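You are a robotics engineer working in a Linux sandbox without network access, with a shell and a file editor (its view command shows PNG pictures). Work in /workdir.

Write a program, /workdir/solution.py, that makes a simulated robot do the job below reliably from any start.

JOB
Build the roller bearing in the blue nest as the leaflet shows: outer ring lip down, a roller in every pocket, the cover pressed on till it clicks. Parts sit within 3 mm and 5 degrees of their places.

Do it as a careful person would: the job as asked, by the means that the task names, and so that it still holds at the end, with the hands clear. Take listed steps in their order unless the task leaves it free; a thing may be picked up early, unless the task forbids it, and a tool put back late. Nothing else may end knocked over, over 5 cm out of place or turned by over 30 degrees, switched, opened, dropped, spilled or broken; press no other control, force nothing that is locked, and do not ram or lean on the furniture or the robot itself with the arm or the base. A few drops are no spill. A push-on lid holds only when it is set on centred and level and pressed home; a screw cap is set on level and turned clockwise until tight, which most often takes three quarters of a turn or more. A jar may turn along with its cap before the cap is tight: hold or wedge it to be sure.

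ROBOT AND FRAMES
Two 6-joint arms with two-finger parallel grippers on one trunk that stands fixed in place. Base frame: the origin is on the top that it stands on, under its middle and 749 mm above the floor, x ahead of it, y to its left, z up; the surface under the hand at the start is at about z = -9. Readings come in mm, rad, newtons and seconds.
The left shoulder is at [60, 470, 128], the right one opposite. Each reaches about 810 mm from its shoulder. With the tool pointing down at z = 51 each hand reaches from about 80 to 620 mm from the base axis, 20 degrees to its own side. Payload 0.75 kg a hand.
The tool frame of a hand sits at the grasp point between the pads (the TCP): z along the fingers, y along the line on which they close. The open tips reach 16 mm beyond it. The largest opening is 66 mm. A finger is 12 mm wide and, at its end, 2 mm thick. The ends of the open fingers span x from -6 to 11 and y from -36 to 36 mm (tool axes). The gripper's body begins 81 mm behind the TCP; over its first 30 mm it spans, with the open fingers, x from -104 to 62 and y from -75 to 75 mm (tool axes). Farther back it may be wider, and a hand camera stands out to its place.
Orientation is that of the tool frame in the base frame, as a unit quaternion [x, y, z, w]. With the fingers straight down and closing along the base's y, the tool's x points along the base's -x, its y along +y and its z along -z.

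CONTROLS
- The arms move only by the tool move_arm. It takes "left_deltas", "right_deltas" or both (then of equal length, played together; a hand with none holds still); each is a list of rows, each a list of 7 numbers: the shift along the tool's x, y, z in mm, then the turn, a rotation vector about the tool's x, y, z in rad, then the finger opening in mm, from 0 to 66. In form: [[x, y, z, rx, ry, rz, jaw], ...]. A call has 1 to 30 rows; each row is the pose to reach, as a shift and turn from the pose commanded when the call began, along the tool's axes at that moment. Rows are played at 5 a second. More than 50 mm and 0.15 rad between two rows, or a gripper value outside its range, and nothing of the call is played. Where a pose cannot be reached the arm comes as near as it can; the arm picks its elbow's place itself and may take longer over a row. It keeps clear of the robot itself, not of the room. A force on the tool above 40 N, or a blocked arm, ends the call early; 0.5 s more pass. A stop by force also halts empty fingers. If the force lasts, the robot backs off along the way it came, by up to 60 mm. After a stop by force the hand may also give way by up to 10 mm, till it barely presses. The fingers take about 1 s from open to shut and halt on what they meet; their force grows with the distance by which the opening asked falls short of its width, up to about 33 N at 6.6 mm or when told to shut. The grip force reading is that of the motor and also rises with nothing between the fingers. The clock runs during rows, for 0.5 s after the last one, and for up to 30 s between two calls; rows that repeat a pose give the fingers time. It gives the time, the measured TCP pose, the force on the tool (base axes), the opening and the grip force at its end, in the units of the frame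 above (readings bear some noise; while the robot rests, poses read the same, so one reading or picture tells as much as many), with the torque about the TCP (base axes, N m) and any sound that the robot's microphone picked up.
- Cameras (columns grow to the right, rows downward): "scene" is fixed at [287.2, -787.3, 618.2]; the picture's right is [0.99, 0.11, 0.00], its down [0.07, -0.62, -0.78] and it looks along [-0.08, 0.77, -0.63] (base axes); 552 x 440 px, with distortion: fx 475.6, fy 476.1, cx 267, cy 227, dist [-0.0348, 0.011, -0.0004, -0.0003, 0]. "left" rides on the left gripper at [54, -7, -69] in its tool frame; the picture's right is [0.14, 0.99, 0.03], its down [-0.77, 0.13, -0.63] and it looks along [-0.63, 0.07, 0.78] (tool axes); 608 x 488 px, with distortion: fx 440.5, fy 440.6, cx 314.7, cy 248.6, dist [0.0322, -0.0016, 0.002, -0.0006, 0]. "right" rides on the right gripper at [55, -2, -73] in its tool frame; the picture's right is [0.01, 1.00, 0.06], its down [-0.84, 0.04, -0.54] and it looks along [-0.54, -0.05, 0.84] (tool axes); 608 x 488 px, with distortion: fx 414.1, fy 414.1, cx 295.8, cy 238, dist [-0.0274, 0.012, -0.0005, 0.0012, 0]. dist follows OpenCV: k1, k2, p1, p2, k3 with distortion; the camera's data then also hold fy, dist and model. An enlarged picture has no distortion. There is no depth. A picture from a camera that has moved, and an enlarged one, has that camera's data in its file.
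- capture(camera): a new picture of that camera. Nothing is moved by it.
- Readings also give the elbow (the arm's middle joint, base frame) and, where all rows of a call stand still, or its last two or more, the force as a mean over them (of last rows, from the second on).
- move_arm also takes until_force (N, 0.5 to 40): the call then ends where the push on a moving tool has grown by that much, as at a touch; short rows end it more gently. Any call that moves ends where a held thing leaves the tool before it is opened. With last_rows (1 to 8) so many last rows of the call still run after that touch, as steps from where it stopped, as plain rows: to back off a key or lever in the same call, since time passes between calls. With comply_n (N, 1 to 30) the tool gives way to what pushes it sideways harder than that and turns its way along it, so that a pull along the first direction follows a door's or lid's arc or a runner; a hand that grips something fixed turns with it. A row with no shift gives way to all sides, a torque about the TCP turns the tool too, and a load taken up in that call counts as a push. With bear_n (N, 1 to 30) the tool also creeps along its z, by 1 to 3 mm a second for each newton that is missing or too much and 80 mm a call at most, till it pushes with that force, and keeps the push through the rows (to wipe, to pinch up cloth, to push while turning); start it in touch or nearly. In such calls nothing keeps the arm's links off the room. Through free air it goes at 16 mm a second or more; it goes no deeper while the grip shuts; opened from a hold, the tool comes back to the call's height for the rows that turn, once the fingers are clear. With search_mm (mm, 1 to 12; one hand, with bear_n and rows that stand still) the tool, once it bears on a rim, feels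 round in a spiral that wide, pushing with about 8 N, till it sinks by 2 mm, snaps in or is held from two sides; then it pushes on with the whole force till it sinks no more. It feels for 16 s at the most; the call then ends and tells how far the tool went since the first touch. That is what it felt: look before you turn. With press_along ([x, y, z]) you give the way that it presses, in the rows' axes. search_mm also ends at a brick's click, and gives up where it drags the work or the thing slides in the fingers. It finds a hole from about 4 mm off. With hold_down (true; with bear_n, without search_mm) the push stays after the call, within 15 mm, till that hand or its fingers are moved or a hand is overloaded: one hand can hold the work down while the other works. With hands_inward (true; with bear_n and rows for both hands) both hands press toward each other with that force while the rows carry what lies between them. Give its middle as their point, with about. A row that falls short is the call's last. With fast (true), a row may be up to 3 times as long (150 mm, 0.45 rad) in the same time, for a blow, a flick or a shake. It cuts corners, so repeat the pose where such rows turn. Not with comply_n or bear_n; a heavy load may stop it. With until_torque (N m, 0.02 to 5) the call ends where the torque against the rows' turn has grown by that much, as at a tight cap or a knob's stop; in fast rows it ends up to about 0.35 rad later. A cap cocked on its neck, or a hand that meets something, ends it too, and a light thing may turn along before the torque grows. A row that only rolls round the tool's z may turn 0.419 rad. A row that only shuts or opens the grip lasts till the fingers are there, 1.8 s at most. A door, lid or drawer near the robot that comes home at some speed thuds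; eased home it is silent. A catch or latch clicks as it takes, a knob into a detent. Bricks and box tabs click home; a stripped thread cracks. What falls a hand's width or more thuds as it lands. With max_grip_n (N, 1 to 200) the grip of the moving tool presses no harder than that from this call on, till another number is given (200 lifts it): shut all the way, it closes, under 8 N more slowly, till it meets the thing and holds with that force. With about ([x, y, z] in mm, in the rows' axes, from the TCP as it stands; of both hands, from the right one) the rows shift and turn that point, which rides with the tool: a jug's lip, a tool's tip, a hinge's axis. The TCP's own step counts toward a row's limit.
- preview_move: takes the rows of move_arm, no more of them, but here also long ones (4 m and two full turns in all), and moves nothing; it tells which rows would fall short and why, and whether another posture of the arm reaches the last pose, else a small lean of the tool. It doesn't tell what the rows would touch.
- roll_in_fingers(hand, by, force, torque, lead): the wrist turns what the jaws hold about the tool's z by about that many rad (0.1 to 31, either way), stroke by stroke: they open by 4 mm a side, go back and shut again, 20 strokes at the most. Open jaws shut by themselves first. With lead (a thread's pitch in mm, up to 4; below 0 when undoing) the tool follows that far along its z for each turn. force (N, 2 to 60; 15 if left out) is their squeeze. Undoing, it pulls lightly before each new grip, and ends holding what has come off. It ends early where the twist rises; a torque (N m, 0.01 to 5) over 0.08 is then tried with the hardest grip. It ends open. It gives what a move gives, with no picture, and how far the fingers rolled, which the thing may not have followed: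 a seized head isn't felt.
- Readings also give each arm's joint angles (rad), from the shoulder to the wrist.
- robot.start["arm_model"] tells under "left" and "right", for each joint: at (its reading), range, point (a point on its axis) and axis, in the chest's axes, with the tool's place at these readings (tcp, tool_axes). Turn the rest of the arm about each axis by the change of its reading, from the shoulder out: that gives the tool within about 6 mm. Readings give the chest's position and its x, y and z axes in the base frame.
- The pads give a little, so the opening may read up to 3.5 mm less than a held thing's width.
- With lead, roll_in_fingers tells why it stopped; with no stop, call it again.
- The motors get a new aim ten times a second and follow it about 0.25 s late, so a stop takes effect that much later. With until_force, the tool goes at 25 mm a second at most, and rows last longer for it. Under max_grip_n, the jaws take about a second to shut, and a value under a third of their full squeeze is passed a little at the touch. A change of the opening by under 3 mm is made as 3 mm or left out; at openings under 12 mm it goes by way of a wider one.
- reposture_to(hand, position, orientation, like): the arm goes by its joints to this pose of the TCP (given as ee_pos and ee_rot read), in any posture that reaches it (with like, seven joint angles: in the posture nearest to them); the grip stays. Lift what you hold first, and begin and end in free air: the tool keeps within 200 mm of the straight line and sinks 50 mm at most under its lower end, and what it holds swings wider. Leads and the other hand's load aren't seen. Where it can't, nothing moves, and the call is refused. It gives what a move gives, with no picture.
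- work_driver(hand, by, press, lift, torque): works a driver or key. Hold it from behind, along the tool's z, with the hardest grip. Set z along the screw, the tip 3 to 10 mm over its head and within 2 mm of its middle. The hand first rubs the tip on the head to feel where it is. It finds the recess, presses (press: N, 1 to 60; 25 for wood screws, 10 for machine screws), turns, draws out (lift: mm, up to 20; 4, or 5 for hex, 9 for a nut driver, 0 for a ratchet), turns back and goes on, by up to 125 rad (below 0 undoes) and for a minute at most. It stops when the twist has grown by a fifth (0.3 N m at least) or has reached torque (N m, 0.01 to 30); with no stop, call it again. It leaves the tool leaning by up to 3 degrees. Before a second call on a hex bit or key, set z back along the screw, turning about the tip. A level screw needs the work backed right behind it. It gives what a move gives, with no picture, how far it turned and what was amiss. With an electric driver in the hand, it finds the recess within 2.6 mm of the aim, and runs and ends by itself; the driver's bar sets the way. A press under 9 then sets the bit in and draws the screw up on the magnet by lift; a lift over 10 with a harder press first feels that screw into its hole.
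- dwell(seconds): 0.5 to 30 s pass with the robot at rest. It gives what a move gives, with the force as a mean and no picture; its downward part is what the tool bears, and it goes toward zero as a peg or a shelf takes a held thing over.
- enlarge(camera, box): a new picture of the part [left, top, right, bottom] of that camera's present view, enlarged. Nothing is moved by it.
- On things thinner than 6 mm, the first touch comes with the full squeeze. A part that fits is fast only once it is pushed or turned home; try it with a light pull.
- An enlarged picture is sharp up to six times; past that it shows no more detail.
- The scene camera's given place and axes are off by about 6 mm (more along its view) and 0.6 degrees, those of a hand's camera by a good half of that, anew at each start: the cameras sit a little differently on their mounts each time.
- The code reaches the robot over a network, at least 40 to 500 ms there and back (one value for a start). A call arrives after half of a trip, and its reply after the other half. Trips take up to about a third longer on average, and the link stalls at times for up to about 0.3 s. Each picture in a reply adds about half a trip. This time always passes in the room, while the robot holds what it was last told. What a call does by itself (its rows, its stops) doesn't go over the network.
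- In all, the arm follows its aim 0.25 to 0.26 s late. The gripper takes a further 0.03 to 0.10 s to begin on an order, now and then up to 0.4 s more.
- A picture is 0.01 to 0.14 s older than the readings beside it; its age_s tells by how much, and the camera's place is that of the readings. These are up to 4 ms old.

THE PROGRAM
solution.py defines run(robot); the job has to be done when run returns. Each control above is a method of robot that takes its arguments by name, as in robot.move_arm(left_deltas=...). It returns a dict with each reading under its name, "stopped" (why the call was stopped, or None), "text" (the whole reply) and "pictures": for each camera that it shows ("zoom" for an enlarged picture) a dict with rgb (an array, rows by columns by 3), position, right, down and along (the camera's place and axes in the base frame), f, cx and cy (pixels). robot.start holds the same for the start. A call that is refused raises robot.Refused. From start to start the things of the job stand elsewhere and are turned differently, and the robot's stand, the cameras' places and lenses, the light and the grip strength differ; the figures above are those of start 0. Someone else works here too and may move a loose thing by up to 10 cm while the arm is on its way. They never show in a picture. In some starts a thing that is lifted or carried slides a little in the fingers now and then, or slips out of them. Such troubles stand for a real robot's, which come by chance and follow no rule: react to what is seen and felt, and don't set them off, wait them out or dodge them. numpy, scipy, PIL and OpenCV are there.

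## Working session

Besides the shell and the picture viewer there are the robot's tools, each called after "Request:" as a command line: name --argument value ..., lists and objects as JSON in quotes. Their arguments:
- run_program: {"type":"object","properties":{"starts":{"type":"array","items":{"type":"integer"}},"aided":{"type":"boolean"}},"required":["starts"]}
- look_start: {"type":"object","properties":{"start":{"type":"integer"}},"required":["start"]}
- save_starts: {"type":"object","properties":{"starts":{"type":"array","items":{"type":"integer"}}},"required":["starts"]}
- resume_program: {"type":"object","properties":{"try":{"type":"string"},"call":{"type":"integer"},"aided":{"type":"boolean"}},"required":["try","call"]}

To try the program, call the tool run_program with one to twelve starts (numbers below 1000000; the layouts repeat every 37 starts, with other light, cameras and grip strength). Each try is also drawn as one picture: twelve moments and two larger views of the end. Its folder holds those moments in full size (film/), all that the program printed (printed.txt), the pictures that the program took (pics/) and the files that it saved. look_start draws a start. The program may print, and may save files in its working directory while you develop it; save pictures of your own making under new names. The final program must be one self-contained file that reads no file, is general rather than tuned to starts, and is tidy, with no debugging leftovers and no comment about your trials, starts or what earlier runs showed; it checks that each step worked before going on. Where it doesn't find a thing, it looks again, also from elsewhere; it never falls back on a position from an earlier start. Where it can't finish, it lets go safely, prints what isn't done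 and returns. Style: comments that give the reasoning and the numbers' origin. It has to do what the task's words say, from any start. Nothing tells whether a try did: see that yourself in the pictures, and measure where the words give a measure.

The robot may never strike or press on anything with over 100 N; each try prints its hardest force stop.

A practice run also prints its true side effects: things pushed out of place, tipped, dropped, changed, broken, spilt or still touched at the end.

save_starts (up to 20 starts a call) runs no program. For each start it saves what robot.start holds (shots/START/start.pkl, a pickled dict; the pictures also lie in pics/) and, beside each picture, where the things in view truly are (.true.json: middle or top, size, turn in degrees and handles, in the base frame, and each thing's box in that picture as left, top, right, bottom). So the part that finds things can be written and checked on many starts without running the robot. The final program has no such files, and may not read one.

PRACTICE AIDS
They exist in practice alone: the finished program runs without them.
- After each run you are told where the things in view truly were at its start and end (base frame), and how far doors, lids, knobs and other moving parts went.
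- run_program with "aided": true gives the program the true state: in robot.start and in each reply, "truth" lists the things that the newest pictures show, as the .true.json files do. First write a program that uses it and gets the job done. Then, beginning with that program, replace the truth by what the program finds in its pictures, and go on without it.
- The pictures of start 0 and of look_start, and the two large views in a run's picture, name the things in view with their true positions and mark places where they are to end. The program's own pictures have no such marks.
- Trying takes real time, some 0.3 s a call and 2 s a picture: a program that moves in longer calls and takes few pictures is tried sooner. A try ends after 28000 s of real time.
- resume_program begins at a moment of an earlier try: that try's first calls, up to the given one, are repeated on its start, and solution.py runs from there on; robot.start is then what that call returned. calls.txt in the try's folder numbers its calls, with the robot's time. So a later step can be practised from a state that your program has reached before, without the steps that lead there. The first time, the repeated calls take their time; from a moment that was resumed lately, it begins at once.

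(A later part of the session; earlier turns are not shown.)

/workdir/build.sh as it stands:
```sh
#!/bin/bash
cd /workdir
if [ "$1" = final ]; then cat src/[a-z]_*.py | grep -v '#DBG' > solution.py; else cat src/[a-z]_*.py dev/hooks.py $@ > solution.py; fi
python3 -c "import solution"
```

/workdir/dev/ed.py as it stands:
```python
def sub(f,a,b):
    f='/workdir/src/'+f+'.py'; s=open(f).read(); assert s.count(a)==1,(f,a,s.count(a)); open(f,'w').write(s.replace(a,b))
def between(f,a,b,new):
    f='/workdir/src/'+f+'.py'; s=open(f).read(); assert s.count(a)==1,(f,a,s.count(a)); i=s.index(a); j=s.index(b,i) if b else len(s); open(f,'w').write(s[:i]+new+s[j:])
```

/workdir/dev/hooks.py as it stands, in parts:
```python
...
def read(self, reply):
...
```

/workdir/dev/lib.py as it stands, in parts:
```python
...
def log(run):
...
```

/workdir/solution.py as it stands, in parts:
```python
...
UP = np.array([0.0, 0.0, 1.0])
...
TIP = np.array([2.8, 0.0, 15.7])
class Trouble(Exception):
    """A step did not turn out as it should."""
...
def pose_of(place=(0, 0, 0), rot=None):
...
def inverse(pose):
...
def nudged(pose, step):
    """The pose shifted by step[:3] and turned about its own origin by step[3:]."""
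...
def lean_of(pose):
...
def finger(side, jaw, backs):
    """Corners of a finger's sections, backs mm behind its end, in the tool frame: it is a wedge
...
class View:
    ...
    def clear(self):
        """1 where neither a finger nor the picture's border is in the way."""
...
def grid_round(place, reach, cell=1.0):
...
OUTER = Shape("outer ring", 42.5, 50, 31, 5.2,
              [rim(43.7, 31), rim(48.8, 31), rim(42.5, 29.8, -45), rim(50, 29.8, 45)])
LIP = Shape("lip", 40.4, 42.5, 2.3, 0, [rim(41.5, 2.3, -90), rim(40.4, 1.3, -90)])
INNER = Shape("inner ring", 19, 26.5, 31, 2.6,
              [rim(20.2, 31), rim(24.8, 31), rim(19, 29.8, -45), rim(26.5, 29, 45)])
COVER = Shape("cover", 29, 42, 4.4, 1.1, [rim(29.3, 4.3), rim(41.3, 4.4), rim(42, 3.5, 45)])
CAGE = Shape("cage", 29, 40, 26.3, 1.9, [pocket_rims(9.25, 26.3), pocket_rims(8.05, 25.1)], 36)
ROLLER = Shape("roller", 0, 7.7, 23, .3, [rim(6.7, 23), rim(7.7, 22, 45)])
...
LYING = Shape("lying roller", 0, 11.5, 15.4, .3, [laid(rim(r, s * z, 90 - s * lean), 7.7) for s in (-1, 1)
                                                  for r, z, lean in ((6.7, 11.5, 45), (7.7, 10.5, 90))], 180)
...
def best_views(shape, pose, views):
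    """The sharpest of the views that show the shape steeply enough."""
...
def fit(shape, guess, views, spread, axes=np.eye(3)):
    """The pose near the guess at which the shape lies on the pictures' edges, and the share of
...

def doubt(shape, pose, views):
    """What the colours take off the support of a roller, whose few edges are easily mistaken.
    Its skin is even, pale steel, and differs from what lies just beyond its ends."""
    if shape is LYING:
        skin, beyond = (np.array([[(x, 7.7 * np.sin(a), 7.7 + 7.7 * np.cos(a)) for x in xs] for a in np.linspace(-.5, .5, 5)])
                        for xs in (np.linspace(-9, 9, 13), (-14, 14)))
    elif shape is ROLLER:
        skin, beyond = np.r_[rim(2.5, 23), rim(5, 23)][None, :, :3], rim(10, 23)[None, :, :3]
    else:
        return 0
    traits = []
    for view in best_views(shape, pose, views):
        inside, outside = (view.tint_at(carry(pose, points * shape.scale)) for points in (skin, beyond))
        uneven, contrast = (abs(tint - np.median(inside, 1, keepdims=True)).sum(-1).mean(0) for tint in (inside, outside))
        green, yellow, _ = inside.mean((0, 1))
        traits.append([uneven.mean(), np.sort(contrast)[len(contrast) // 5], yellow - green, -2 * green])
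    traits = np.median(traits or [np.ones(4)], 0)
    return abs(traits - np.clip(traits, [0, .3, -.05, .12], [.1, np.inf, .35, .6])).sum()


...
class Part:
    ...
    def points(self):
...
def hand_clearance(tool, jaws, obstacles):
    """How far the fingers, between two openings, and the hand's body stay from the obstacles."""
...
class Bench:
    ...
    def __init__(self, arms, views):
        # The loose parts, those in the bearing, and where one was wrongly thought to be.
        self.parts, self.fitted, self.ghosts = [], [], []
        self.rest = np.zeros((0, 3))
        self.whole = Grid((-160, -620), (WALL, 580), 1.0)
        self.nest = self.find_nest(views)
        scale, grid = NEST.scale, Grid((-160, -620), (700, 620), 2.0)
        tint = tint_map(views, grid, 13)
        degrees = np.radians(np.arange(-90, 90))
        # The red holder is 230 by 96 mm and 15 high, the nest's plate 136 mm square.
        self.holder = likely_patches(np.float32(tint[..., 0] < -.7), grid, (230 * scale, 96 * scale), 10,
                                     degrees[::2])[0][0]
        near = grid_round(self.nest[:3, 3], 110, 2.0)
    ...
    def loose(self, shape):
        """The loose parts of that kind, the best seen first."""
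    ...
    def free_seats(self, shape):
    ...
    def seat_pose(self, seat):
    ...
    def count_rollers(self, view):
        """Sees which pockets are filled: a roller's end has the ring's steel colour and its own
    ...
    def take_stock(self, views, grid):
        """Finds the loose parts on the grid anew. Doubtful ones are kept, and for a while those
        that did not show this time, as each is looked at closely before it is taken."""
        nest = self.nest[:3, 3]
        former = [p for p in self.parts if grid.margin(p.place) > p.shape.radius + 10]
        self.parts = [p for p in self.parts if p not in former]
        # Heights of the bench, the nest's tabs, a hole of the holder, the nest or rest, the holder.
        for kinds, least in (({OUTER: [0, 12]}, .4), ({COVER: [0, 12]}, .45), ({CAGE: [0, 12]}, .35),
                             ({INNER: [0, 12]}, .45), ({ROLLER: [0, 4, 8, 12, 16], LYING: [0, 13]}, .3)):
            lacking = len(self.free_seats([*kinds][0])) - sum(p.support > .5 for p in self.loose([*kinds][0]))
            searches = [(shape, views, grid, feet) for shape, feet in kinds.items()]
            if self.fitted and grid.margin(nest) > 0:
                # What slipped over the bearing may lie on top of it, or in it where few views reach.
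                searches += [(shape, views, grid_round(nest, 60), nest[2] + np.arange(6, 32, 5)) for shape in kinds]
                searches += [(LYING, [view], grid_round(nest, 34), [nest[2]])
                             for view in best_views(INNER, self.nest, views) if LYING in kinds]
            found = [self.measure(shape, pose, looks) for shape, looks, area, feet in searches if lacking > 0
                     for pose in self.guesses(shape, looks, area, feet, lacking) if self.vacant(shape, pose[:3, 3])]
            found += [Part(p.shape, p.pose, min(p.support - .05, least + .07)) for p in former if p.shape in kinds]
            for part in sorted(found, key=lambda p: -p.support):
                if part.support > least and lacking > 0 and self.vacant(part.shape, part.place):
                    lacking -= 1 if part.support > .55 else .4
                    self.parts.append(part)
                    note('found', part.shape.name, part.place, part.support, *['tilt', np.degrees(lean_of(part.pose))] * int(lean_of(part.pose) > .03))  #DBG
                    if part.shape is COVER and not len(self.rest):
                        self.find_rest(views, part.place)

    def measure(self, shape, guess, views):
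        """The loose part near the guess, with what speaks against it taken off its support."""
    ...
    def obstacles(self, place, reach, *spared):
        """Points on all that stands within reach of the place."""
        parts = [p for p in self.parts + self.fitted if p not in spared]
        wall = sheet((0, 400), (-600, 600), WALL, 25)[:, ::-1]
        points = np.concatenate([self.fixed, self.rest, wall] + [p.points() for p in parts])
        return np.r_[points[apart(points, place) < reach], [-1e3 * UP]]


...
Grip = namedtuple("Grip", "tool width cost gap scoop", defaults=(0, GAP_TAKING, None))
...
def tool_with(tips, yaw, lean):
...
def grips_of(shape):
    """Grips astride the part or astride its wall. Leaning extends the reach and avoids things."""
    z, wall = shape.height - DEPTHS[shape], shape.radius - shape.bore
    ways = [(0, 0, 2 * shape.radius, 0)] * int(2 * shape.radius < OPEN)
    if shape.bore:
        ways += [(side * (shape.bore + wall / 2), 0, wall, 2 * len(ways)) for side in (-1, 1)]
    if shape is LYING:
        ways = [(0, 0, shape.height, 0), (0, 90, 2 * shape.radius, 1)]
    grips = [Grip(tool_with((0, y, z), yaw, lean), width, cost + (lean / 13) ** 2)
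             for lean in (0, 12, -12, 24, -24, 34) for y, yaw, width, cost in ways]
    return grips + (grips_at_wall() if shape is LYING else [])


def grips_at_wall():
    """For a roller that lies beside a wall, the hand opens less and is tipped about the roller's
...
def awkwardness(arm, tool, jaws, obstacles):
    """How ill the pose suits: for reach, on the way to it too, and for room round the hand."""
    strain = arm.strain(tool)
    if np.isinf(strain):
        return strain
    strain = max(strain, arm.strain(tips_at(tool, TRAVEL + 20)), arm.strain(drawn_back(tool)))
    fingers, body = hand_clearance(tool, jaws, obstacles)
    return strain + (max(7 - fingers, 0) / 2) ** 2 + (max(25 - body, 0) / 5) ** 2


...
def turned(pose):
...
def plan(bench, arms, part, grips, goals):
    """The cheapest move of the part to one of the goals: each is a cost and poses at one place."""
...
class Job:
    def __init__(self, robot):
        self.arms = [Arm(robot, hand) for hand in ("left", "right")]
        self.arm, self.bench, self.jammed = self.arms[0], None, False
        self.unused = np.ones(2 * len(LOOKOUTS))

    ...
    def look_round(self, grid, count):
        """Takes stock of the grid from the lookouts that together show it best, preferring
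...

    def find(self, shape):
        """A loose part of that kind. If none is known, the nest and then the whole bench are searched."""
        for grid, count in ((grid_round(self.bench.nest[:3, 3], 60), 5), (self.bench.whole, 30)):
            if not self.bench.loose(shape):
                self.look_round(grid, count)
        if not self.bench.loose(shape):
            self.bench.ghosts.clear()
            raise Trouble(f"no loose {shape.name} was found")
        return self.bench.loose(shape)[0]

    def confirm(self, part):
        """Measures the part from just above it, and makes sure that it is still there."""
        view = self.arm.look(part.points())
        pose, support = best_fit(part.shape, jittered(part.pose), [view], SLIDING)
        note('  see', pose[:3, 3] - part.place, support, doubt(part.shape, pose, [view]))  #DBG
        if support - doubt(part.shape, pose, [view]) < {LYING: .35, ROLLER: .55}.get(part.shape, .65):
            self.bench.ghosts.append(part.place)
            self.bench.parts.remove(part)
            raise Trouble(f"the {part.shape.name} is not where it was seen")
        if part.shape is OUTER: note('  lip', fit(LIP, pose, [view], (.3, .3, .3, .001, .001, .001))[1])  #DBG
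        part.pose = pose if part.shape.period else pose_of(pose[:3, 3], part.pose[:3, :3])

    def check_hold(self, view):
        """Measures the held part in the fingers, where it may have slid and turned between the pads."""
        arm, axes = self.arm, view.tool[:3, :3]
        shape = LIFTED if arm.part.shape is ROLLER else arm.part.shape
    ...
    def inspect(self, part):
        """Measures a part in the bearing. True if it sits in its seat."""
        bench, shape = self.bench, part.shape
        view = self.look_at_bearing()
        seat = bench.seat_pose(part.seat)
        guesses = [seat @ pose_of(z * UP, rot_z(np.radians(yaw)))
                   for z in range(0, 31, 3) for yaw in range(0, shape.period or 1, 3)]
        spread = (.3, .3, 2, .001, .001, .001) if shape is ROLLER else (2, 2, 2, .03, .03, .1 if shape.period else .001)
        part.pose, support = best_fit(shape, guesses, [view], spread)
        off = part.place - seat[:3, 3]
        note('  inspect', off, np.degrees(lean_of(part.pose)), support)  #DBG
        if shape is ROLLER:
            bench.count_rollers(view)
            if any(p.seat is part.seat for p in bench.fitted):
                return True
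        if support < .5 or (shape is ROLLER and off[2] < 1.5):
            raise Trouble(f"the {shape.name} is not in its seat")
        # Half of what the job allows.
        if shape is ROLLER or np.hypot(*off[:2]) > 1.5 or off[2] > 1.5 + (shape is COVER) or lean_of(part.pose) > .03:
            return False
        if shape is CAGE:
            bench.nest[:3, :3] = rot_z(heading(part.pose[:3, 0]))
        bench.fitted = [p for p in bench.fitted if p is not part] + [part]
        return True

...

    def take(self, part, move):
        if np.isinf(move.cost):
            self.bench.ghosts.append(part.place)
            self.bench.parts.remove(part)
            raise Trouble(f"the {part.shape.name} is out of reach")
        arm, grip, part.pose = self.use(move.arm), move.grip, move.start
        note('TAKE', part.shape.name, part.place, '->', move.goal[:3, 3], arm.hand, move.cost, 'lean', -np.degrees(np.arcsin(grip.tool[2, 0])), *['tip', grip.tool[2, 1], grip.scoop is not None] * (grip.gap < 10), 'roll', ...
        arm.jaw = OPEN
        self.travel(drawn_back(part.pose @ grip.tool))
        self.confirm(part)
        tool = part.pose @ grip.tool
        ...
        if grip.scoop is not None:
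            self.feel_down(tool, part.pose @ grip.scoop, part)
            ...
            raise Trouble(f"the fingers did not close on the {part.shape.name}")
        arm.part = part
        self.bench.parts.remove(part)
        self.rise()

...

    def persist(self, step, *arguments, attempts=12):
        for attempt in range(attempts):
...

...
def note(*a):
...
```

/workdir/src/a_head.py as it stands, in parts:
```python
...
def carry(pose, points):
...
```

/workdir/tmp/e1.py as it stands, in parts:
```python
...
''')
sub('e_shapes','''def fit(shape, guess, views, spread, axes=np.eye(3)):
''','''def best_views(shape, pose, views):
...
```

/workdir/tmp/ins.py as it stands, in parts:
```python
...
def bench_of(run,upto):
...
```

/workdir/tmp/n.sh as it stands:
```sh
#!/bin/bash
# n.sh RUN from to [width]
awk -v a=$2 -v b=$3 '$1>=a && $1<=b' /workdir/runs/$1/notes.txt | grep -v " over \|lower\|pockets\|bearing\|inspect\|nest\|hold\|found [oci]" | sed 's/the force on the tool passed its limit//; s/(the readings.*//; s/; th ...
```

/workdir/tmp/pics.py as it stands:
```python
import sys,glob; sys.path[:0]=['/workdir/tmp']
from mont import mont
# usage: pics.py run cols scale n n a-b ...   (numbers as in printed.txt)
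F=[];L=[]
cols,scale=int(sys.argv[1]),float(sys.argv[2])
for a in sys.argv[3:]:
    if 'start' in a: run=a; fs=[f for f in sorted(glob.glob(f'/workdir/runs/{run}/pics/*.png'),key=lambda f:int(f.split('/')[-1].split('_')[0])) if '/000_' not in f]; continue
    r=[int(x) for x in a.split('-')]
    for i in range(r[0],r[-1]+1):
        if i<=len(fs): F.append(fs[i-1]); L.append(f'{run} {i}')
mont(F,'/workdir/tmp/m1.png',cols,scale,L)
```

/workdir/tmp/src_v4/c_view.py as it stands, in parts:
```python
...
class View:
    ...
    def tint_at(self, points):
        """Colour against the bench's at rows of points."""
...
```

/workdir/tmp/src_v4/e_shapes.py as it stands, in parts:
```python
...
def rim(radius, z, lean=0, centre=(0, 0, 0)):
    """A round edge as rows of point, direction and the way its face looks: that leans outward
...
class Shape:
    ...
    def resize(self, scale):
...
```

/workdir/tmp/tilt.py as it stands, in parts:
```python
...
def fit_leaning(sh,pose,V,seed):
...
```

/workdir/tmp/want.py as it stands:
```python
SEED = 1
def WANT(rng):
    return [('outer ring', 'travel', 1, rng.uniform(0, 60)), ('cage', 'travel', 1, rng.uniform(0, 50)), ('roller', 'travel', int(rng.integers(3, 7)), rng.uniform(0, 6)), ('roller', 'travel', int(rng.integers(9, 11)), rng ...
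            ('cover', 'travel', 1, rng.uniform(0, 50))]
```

```bash
cd /workdir && cat > tmp/brass.py <<'EOF'
import sys,re; sys.path[:0]=['/workdir/dev']
from lib import *
R=[]
for d in sorted(glob.glob('/workdir/runs/02[234]_*'))+['/workdir/runs/026_start31']:
    run=d.split('/')[-1]; D=log(run); L=open(d+'/notes.txt').read().split('\n')
    i=[k for k,l in enumerate(L) if 'TAKE cover' in l][-1]
    ns=[int(l[:3]) for l in L[i:] if 'inspect' in l][:2]
    for n in ns:
        v=D['view'](n); t=v.tint_at(carry(D['nest'],rim(35.5,30.7)[None,:,:3]*D['scale']))[0]
        R.append(np.percentile(t[:,1]-t[:,0],[25,50,75]))
R=np.array(R); print(np.sort(R[:-2],0)[[0,1,2,3,27,-1]].T,R[-2:])
EOF
python3 tmp/brass.py
```

```text
[[0.17 0.59 0.6  0.62 1.03 1.64]
 [0.68 0.74 0.81 0.82 1.11 1.8 ]
 [0.73 0.84 0.86 0.86 1.16 2.17]] [[0.14 0.3  1.02]
 [0.19 0.31 1.09]]
```

```bash
cd /workdir && cat > tmp/e3.py <<'EOF'
import sys; sys.path[:0]=['/workdir/dev']
from ed import *
between('e_shapes','''def doubt(shape, pose, views):''','''    if shape is LYING:
        skin''','''def fit_leaning(shape, pose, views):
    """Like fit, for a ring that may lean on something. Its many rims make a fit stick, so that is
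    begun again and again from round the best pose so far."""
    top, best = pose_of(shape.height * UP), (pose, 0)
    for step in np.random.default_rng(0).normal(0, [3, 3, 3, .08, .08, .1], (32, 6)):
        found = fit(shape, nudged(best[0] @ top, step) @ inverse(top), views, (3, 3, 3, .1, .1, .1))
        best = max(best, found, key=lambda f: f[1])
    return best


def doubt(shape, pose, views):
    """What the colours take off the support of parts whose edges are easily mistaken. The cover
    is brass all round. A roller's skin is even, pale steel, and differs from what lies beyond it."""
    if shape is COVER:
        face = carry(pose, rim(35.5, 4.4)[None, :, :3] * shape.scale)
        return max(.6 - np.median([v.tint_at(face) @ [-1, 1, 0] for v in best_views(shape, pose, views)] or 0), 0)
''')
sub('f_bench','''        # Heights of the bench, the nest's tabs, a hole of the holder, the nest or rest, the holder.
        for kinds, least in (({OUTER: [0, 12]}, .4), ({COVER: [0, 12]}, .45), ({CAGE: [0, 12]}, .35),
                             ({INNER: [0, 12]}, .45), ({ROLLER: [0, 4, 8, 12, 16], LYING: [0, 13]}, .3)):
''','''        # The nest and its tabs, the rest and the holder offer heights up to 18 mm to stand on.
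        levels = [0, 6, 12, 18]
        for kinds, least in (({OUTER: levels}, .4), ({COVER: levels}, .45), ({CAGE: levels}, .35),
                             ({INNER: levels}, .45), ({ROLLER: [0, 4, 8, 12, 16], LYING: [0, 13]}, .3)):
''')
sub('f_bench','''            found += [Part(p.shape, p.pose, min(''','''            found.sort(key=lambda p: -p.support)
            if found and found[0].shape.bore and found[0].support < .55:
                leaning = [(p.shape, *fit_leaning(p.shape, p.pose, views)) for p in found[:4]]
                found += [self.measure(shape, pose, views) for shape, pose, support in leaning
                          if support > max(.48, found[0].support + .08)]
            found += [Part(p.shape, p.pose, min(''')
between('h_job','''    def find(self, shape):''','''    def confirm(''','''    def find(self, shape):
        """A loose part of that kind. If none is known, or the known ones keep proving false, the
        nest and then the whole bench are searched."""
        bench = self.bench
        if self.misled > 1:
            bench.parts, self.misled = [p for p in bench.parts if p.support > .55 or p not in bench.loose(shape)], 0
        for grid, count in ((grid_round(bench.nest[:3, 3], 60), 5), (bench.whole, 30)):
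            if not bench.loose(shape):
                self.look_round(grid, count)
        if not bench.loose(shape):
            bench.ghosts.clear()
            raise Trouble(f"no loose {shape.name} was found")
        return bench.loose(shape)[0]

''')
sub('h_job','''            self.bench.parts.remove(part)
            raise Trouble(f"the {part.shape.name} is not where it was seen")
        if part.shape is OUTER: note('  lip', fit(LIP, pose, [view], (.3, .3, .3, .001, .001, .001))[1])  #DBG
''','''            self.bench.parts.remove(part)
            self.misled += 1
            raise Trouble(f"the {part.shape.name} is not where it was seen")
        self.misled = 0
        if part.shape is OUTER: note('  lip', fit(LIP, pose, [view], (1, 1, 1, .001, .001, .001))[1])  #DBG
        if part.shape is OUTER and fit(LIP, pose, [view], (1, 1, 1, .001, .001, .001))[1] < .3:
            raise Trouble("the outer ring's lip does not show at its foot")
''')
sub('h_job','''        self.arm, self.bench, self.jammed = self.arms[0], None, False
''','''        self.arm, self.bench, self.jammed, self.misled = self.arms[0], None, False, 0
''')
sub('h_job','''        if support < .5 or (shape is ROLLER and off[2] < 1.5):
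''','''        if support - doubt(shape, part.pose, [view]) < .5 or (shape is ROLLER and off[2] < 1.5):
''')
EOF
python3 tmp/e3.py; sed -i "s/SEED = 1/SEED = 2/" tmp/want.py; ./build.sh dev/drops.py tmp/want.py && sed -i 's/attempts=12/attempts=6/' solution.py
```

```text
(no output)
```

Request:
run_program --starts '[0,1,5,24,31,34]'

```text
start 0: the program ran to its end; ended at 982 s after 545 calls; force stops 0; side effects: none; picture: runs/027_start0/film.png
truly, at the start (base frame, mm): 
truly, at the end (base frame, mm): 
Stopped because no loose cage was found. Not done: 1 x cage, 10 x roller, 1 x cover, 1 x inner ring, the click.
fitted 1 click False circles 1 presses 0 stops 0
 50 the outer ring slipped out of the fingers
 60 the cage slipped out of the fingers
101 no loose cage was found
142 no loose cage was found
183 no loose cage was found
190 the cage is not where it was seen
231 no loose cage was found

start 1: the program ran to its end; ended at 1543 s after 801 calls; force stops 0; side effects: none; picture: runs/027_start1/film.png
truly, at the start (base frame, mm): 
truly, at the end (base frame, mm): 
Stopped because no loose cover was found. Not done: 1 x cover, 1 x inner ring, the click.
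fitted 12 click False circles 1 presses 0 stops 0
 50 the outer ring slipped out of the fingers
 58 the cage slipped out of the fingers
 65 the cage is not where it was seen
 90 the roller slipped out of the fingers
115 the roller slipped out of the fingers
133 the cover slipped out of the fingers
140 the fingers do not get round the cover
147 the fingers do not get round the cover

start 5: the program ran to its end; ended at 1082 s after 572 calls; force stops 1, the hardest at 40 N; side effects: none; picture: runs/027_start5/film.png
truly, at the start (base frame, mm): 
truly, at the end (base frame, mm): 
The bearing is built.
fitted 14 click True circles 1 presses 1 stops 1
 50 the outer ring slipped out of the fingers
 60 the cage slipped out of the fingers
 76 the roller slipped out of the fingers
105 the roller slipped out of the fingers
116 the cover slipped out of the fingers

start 24: the program ran to its end; ended at 1199 s after 656 calls; force stops 0; side effects: none; picture: runs/027_start24/film.png
truly, at the start (base frame, mm): 
truly, at the end (base frame, mm): 
Stopped because the fingers do not get round the roller. Not done: 1 x roller, 1 x cover, 1 x inner ring, the click.
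fitted 11 click False circles 1 presses 0 stops 0
 50 the outer ring slipped out of the fingers
 60 the cage slipped out of the fingers
 85 the roller slipped out of the fingers
109 the lying roller is not where it was seen
120 the roller slipped out of the fingers
128 the fingers do not get round the roller
136 the fingers do not get round the roller
144 the fingers do not get round the roller

start 31: the program ran to its end; ended at 1292 s after 831 calls; force stops 0; side effects: none; picture: runs/027_start31/film.png
truly, at the start (base frame, mm): 
truly, at the end (base frame, mm): 
The bearing is built.
fitted 14 click True circles 4 presses 2 stops 0
 50 the outer ring slipped out of the fingers
 60 the cage slipped out of the fingers
 83 the roller slipped out of the fingers
103 the roller slipped out of the fingers
168 the cover slipped out of the fingers
175 the cover is not where it was seen

start 34: the program ran to its end; ended at 1844 s after 1098 calls; force stops 0; side effects: none; picture: runs/027_start34/film.png
truly, at the start (base frame, mm): 
truly, at the end (base frame, mm): 
Stopped because no loose cover was found. Not done: 1 x cover, 1 x inner ring, the click.
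fitted 12 click False circles 1 presses 0 stops 0
 54 the outer ring slipped out of the fingers
 64 the cage slipped out of the fingers
109 the roller is not where it was seen
131 the roller slipped out of the fingers
155 the roller slipped out of the fingers
174 the cover slipped out of the fingers
215 no loose cover was found
256 no loose cover was found
```

```bash
cd /workdir; grep "DROP\|found cage" runs/027_start0/notes.txt | awk '$1>59' | head -4| cut -c1-120; echo; tmp/n.sh 027_start1 133 150 | head -9; grep "found cov" runs/027_start1/notes.txt | tail -3; echo; tmp/n.sh 027_start24 120 137 | head -12; echo; grep "DROP\|found cov" runs/027_start34/notes.txt | tail -2; grep -h -A4 "tip " runs/027_*/notes.txt | grep "TAKE\|shut\|TROUBLE" | cut -c1-130; python3 tmp/pics.py 4 .6 027_start0 68 70 027_start1 140 147 027_start24 121 128 027_start34 182 184
```

```text
 60 DROP cage travel 13.09 [285.9 -42.2 70.1]
189 found cage [25.7 -336.9 4.1] 0.75 tilt 82.86

133   see [-0.1 -0.4 0.0] 0.86 0
133   at grip [0.3 -0.6 -0.6 -0.1 0.0 0.2]
133   shut -0.27
133 DROP cover travel 35.04 [194.9 -25.9 65.4]
133 TROUBLE the cover slipped out of the fingers
139 TAKE cover [248.9 29.5 6.5] -> [172.7 -40.7 38.0] left 3.47 lean 12.00 roll [4.00 6.00]
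140   see [0.0 -0.2 0.0] 0.81 0
140   at grip [4.2 -1.2 5.6 -0.3 -0.1 0.6]
140 TROUBLE the fingers do not get round the cover
146 found cover [249.1 29.7 6.6] 0.64 tilt 10.13
153 found cover [249.3 29.4 6.6] 0.52 tilt 10.13
160 found cover [249.2 29.4 6.6] 0.47 tilt 10.13

120   see [0.1 -0.6 -0.0] 0.86 0.00
120   at grip [-0.6 0.2 -0.1 -0.2 -0.0 0.3]
120   shut -1.62
120 DROP roller travel 5.37 [316.1 -47.0 63.6]
120 TROUBLE the roller slipped out of the fingers
127 found roller [286.5 -92.0 11.1] 0.72
127 TAKE roller [286.5 -92.0 11.1] -> [316.0 -47.7 14.7] right 27.13 lean 0.00 roll [77.00 0.00]
128   see [0.4 0.0 0.0] 0.82 0.00
128   at grip [0.3 2.1 11.3 0.9 -0.2 -0.1]
128 TROUBLE the fingers do not get round the roller
135 found roller [286.7 -91.2 11.1] 0.57
135 TAKE roller [286.7 -91.2 11.1] -> [316.4 -47.2 14.7] right 27.64 lean 12.00 roll [81.00 -0.00]

155 DROP roller travel 5.37 [325.2 56.1 76.5]
174 DROP cover travel 29.61 [306.1 50.6 64.9]
 97 TAKE lying roller [58.0 -35.6 0.0] -> [340.0 -100.0 0.0] right 18.39 lean -16.39 tip 0.41 True roll [53.00 113.00]
 98   shut -1.55
104 TAKE lying roller [272.7 -155.4 -0.0] -> [140.0 -180.0 0.0] right 11.66 lean 0.00 tip 0.41 True roll [29.00 -44.00]
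105   shut -1.62
110 TAKE lying roller [269.9 -9.7 11.8] -> [120.0 -160.0 0.0] right 18.58 lean 0.00 tip 0.00 False roll [81.00 8.00]
111   shut -1.45
156 TAKE lying roller [504.7 -79.2 -0.0] -> [420.0 -160.0 0.0] right 18.63 lean 16.39 tip -0.41 True roll [-50.00 -1.00]
162 TAKE lying roller [288.7 33.9 11.5] -> [140.0 160.0 0.0] left 14.38 lean 0.00 tip -0.20 False roll [32.00 -29.00]
163   shut -1.35
```

View /workdir/tmp/m1.png

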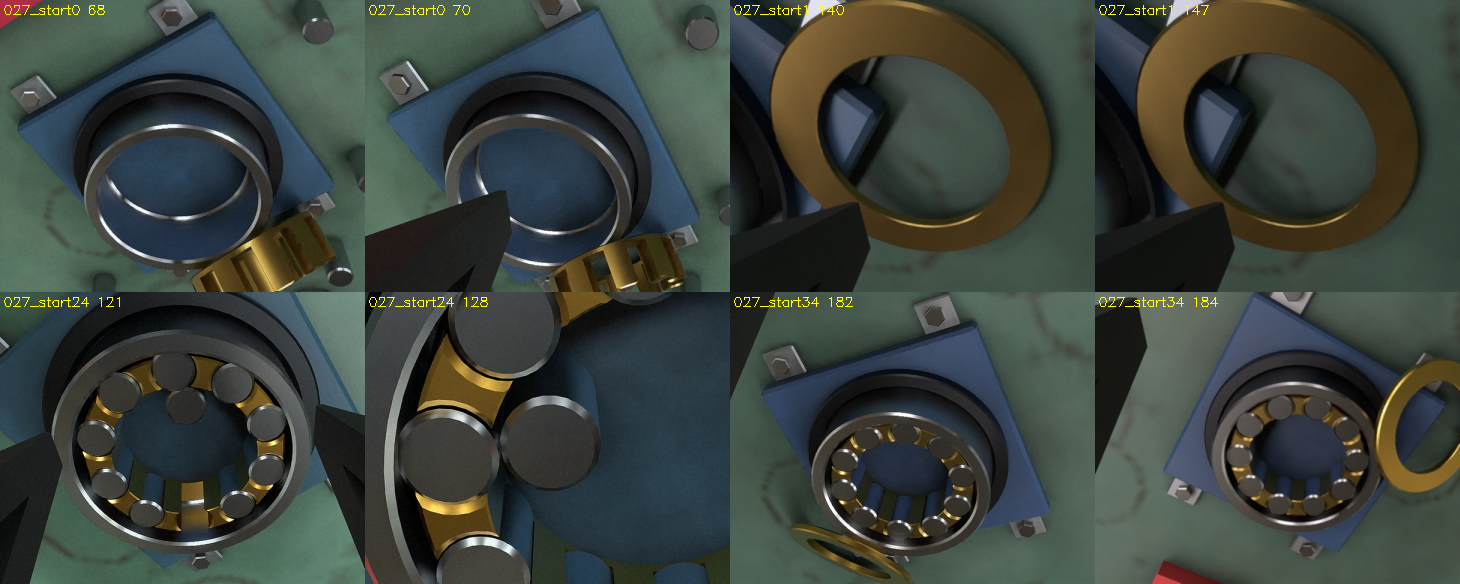

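```bash
cd /workdir && grep -h " lip " runs/027_*/notes.txt | awk '{printf "%s ", $3}'; cat > tmp/e3.py <<'EOF'
import sys; sys.path[:0]=['/workdir/dev']
from ed import *
sub('e_shapes','best = max(best, found, key=lambda f: f[1])','best = max(best, found, key=lambda f: f[1] * (lean_of(f[0]) < .6))')
sub('g_plan','''    return grips + (grips_at_wall() if shape is LYING else [])
''','''    if shape is ROLLER:
        # In a tight spot the hand opens less, and takes the roller near the fingers' edge.
        grips += [Grip(tool_with((x, 0, z + 1), 0, lean), 2 * shape.radius, 3 + abs(x) / 2 + (lean / 13) ** 2, 6)
                  for x in (0, -3, 3) for lean in (0, 12, -12, 24, -24)]
    return grips + (grips_at_wall() if shape is LYING else [])
''')
sub('g_plan','''    return strain + (max(7 - fingers, 0) / 2) ** 2 + (max(25 - body, 0) / 5) ** 2
''','''    sunk = max(0, *(-carry(tool, finger(side, jaws[1], [0]))[:, 2].min() for side in (-1, 1)))
    return (strain + (max(7 - fingers, 0) / 2) ** 2 + 10 * max(-fingers, 0) + (max(25 - body, 0) / 5) ** 2
            + 2 * sunk ** 2)
''')
sub('f_bench','''        self.rest = np.zeros((0, 3))
''','''        # Points on the cover's rest, and where the fingertips have met something unforeseen.
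        self.rest, self.felt = np.zeros((0, 3)), []
''')
sub('f_bench','np.concatenate([self.fixed, self.rest, wall] + [p.points() for p in parts])','np.concatenate([self.fixed, self.rest, wall] + self.felt + [p.points() for p in parts])')
sub('h_job','''            self.bench.ghosts.append(part.place)
            raise Trouble(f"the fingers do not get round''','''            self.bench.felt += [carry(arm.pose, finger(side, arm.width, [-1])) for side in (-1, 1)]
            raise Trouble(f"the fingers do not get round''')
sub('h_job','''            self.misled += 1
            raise Trouble(f"the {part.shape.name} is not where it was seen")
        self.misled = 0
''','''            raise Trouble(f"the {part.shape.name} is not where it was seen")
''')
sub('h_job','''    def take(self, part, move):
''','''    def take(self, part, move):
        self.misled += 1
''')
sub('h_job','''        arm.part = part
        self.bench.parts.remove(part)
''','''        arm.part, self.misled, self.bench.felt = part, 0, []
        self.bench.parts.remove(part)
''')
sub('h_job','(1, 1, 1, .001, .001, .001))[1] < .3:','(1, 1, 1, .001, .001, .001))[1] < .45:')
EOF
python3 tmp/e3.py; cat > tmp/t5.py <<'EOF'
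import sys; sys.path[:0]=['/workdir/tmp']
from ins import *
D,B=bench_of('027_start24',2); B.count_rollers(D['view'](121))
p=Part(ROLLER,pose_of((286.5,-92,11.1))); B.parts=[p]; t=time.time()
m=plan(B,D['arms'],p,grips_of(ROLLER),[(0,turned(B.seat_pose(s))) for s in B.free_seats(ROLLER)])
T=m.start@m.grip.tool; print(m.cost,m.grip.gap,carry(m.grip.tool,TIP),m.grip.tool[2,0],T[:2,1]@(p.place-B.nest[:3,3])[:2]/20,hand_clearance(T,(15.4,15.4+m.grip.gap),B.obstacles(p.place,240,p)),time.time()-t)
EOF
python3 tmp/t5.py; cat > tmp/want.py <<'EOF'
SEED = 3
def WANT(rng):
    return [('roller', 'travel', k, rng.uniform(0, 8)) for k in (2, 5, 8, 10, 12, 14)] + [('cover', 'travel', 1, rng.uniform(60, 200)), ('cage', 'lift', 1, rng.uniform(0, 20)), ('inner ring', 'lift', 1, rng.uniform(0, 20))]
EOF
./build.sh dev/drops.py tmp/want.py && sed -i 's/attempts=12/attempts=8/' solution.py
```

```text
0.92 0.90 0.90 0.84 0.86 0.86 0.89 0.90 0.50 0.86 0.81 17.628606292549424 6 [ 3.    0.   15.58] 0.20791169081775907 -0.10945105111879161 (np.float64(1.0479434329278057), np.float64(61.07084015348064)) 1.3025305271148682
```

Request:
run_program --starts '[0,1,5,24,31,34]'

```text
start 0: the program ran to its end; ended at 1748 s after 1053 calls; force stops 0; side effects: none; picture: runs/028_start0/film.png
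truly, at the start (base frame, mm): 
truly, at the end (base frame, mm): 
The bearing is built.
fitted 14 click True circles 5 presses 0 stops 0
 50 the fingers do not get round the outer ring
 60 the cage slipped out of the fingers
 73 the roller slipped out of the fingers
 90 the roller slipped out of the fingers
107 the roller slipped out of the fingers
115 the fingers did not close on the lying roller
122 the fingers do not get round the lying roller
146 the fingers do not get round the lying roller

start 1: the program ran to its end; ended at 2616 s after 1437 calls; force stops 0; side effects: none; picture: runs/028_start1/film.png
truly, at the start (base frame, mm): 
truly, at the end (base frame, mm): 
Stopped because no loose roller was found. Not done: 1 x roller, 1 x cover, 1 x inner ring, the click.
fitted 11 click False circles 2 presses 0 stops 0
 53 the cage slipped out of the fingers
 66 the roller slipped out of the fingers
 74 the fingers do not get round the lying roller
 82 the roller is not where it was seen
 98 the roller slipped out of the fingers
106 the lying roller is not where it was seen
119 the fingers do not get round the lying roller
184 the roller slipped out of the fingers

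start 5: the program ran to its end; ended at 1549 s after 837 calls; force stops 0; side effects: none; picture: runs/028_start5/film.png
truly, at the start (base frame, mm): 
truly, at the end (base frame, mm): 
The bearing is built.
fitted 14 click True circles 0 presses 0 stops 0
 53 the cage slipped out of the fingers
 66 the roller slipped out of the fingers
 83 the fingers did not close on the roller
 90 the roller slipped out of the fingers
111 the roller slipped out of the fingers
130 the roller is not where it was seen
152 the roller slipped out of the fingers
171 the cover slipped out of the fingers

start 24: the program ran to its end; ended at 1482 s after 809 calls; force stops 0; side effects: none; picture: runs/028_start24/film.png
truly, at the start (base frame, mm): 
truly, at the end (base frame, mm): 
The bearing is built.
fitted 14 click True circles 1 presses 0 stops 0
 53 the cage slipped out of the fingers
 66 the roller slipped out of the fingers
 83 the roller slipped out of the fingers
100 the roller slipped out of the fingers
130 the roller slipped out of the fingers
149 the cover slipped out of the fingers
160 the inner ring slipped out of the fingers

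start 31: the program ran to its end; ended at 1441 s after 934 calls; force stops 0; side effects: none; picture: runs/028_start31/film.png
truly, at the start (base frame, mm): 
truly, at the end (base frame, mm): 
The bearing is built.
fitted 14 click True circles 3 presses 0 stops 0
 53 the cage slipped out of the fingers
 66 the roller slipped out of the fingers
 83 the roller slipped out of the fingers
100 the fingers did not close on the lying roller
111 the roller slipped out of the fingers
137 the roller slipped out of the fingers
145 the fingers do not get round the lying roller
164 the cover slipped out of the fingers

start 34: the program ran to its end; ended at 2072 s after 1234 calls; force stops 0; side effects: none; picture: runs/028_start34/film.png
truly, at the start (base frame, mm): 
truly, at the end (base frame, mm): 
Stopped because no loose roller was found. Not done: 1 x roller, 1 x cover, 1 x inner ring, the click.
fitted 11 click False circles 3 presses 0 stops 0
 57 the cage slipped out of the fingers
 70 the roller slipped out of the fingers
 87 the roller slipped out of the fingers
104 the roller slipped out of the fingers
134 the roller slipped out of the fingers
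176 no loose roller was found
217 no loose roller was found
258 no loose roller was found
```

```bash
cd /workdir; for s in 0 1 5 31; do echo == $s; grep -B4 "TROUBLE the fingers d" runs/028_start$s/notes.txt | grep "TAKE\|see\|at grip\|shut" | sed 's/ -> \[[^]]*\]//; s/ roll \[.*//' | awk '{if($2=="TAKE"){printf "\n%s",$0}else{$1="";printf " |%s",$0}}' | cut -c1-200; done; grep -h "DROP roller" runs/028_start{1,34}/notes.txt | cut -c1-60; python3 - <<'EOF'
import cv2,glob,numpy as np
I=[cv2.resize(cv2.imread(sorted(glob.glob(f'/workdir/runs/028_start{s}/film/*'))[-1]),None,fx=1.4,fy=1.4,interpolation=cv2.INTER_CUBIC) for s in (1,34)]
h=min(i.shape[0] for i in I); cv2.imwrite('/workdir/tmp/m2.png',np.hstack([i[:h] for i in I]))
EOF
grep -m1 "no loose" runs/028_start1/notes.txt
```

```text
== 0

 49 TAKE outer ring [437.5 -140.7 -0.0] right 2.46 lean 0.00 | see [-0.2 0.0 0.1] 0.93 0 | at grip [3.0 0.8 3.3 0.3 -0.3 -0.2]
114 TAKE lying roller [199.8 -135.8 0.0] right 4.70 lean 42.00 | see [1.2 -0.6 0.0] 0.73 0.00 | at grip [0.4 0.5 0.2 -0.0 -0.1 -0.1] | shut -15.93
121 TAKE lying roller [289.6 -38.4 12.6] right 51.85 lean 18.00 tip 0.00 False | see [-0.9 -0.9 0.0] 0.75 0.00 | at grip [3.2 1.1 6.1 0.4 -0.4 0.2]
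145 TAKE lying roller [288.7 -38.3 12.6] right 13.26 lean 0.00 tip -0.20 False | see [-0.0 -1.0 -0.0] 0.59 0.00 | at grip [-0.6 3.8 12.1 0.9 -0.5 0.2]
== 1

 73 TAKE lying roller [189.9 -40.1 12.0] right 30.82 lean 0.00 tip -0.20 False | see [1.1 0.4 -0.0] 0.59 0.12 | at grip [-0.6 3.8 8.6 0.7 -0.1 -0.0]
118 TAKE lying roller [190.7 -39.8 12.0] right 27.88 lean -16.39 tip -0.41 True | see [-0.2 0.1 0.0] 0.57 0.20 | at grip [-2.7 3.1 5.1 0.4 0.3 0.6]
== 5

 82 TAKE roller [178.0 -295.7 -0.0] right 8.08 lean 24.00 | see [0.3 -0.1 0.0] 0.84 0.00 | at grip [0.1 0.3 0.4 0.2 -0.4 0.1] | shut -15.73
== 31

 99 TAKE lying roller [309.7 -128.1 -0.0] right 5.02 lean 0.00 | see [0.6 -0.1 0.0] 0.71 0.00 | at grip [0.4 0.3 -0.2 0.0 -0.1 0.1] | shut -15.55
144 TAKE lying roller [278.3 5.6 11.8] right 22.98 lean -17.63 tip 0.20 False | see [1.7 2.6 0.0] 0.65 0.06 | at grip [-0.8 0.7 4.3 0.3 0.1 0.6]
 66 DROP roller travel 2.22 [182.7 -72.6 62.8]
 98 DROP roller travel 5.04 [136.9 -43.7 64.4]
184 DROP roller travel 4.13 [200.9 -19.4 63.2]
 70 DROP roller travel 6.61 [298.7 8.8 78.6]
 87 DROP roller travel 5.93 [314.3 13.9 64.1]
104 DROP roller travel 1.85 [311.4 69.9 74.0]
134 DROP roller travel 2.59 [328.6 34.4 63.5]
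240 TROUBLE no loose roller was found
```

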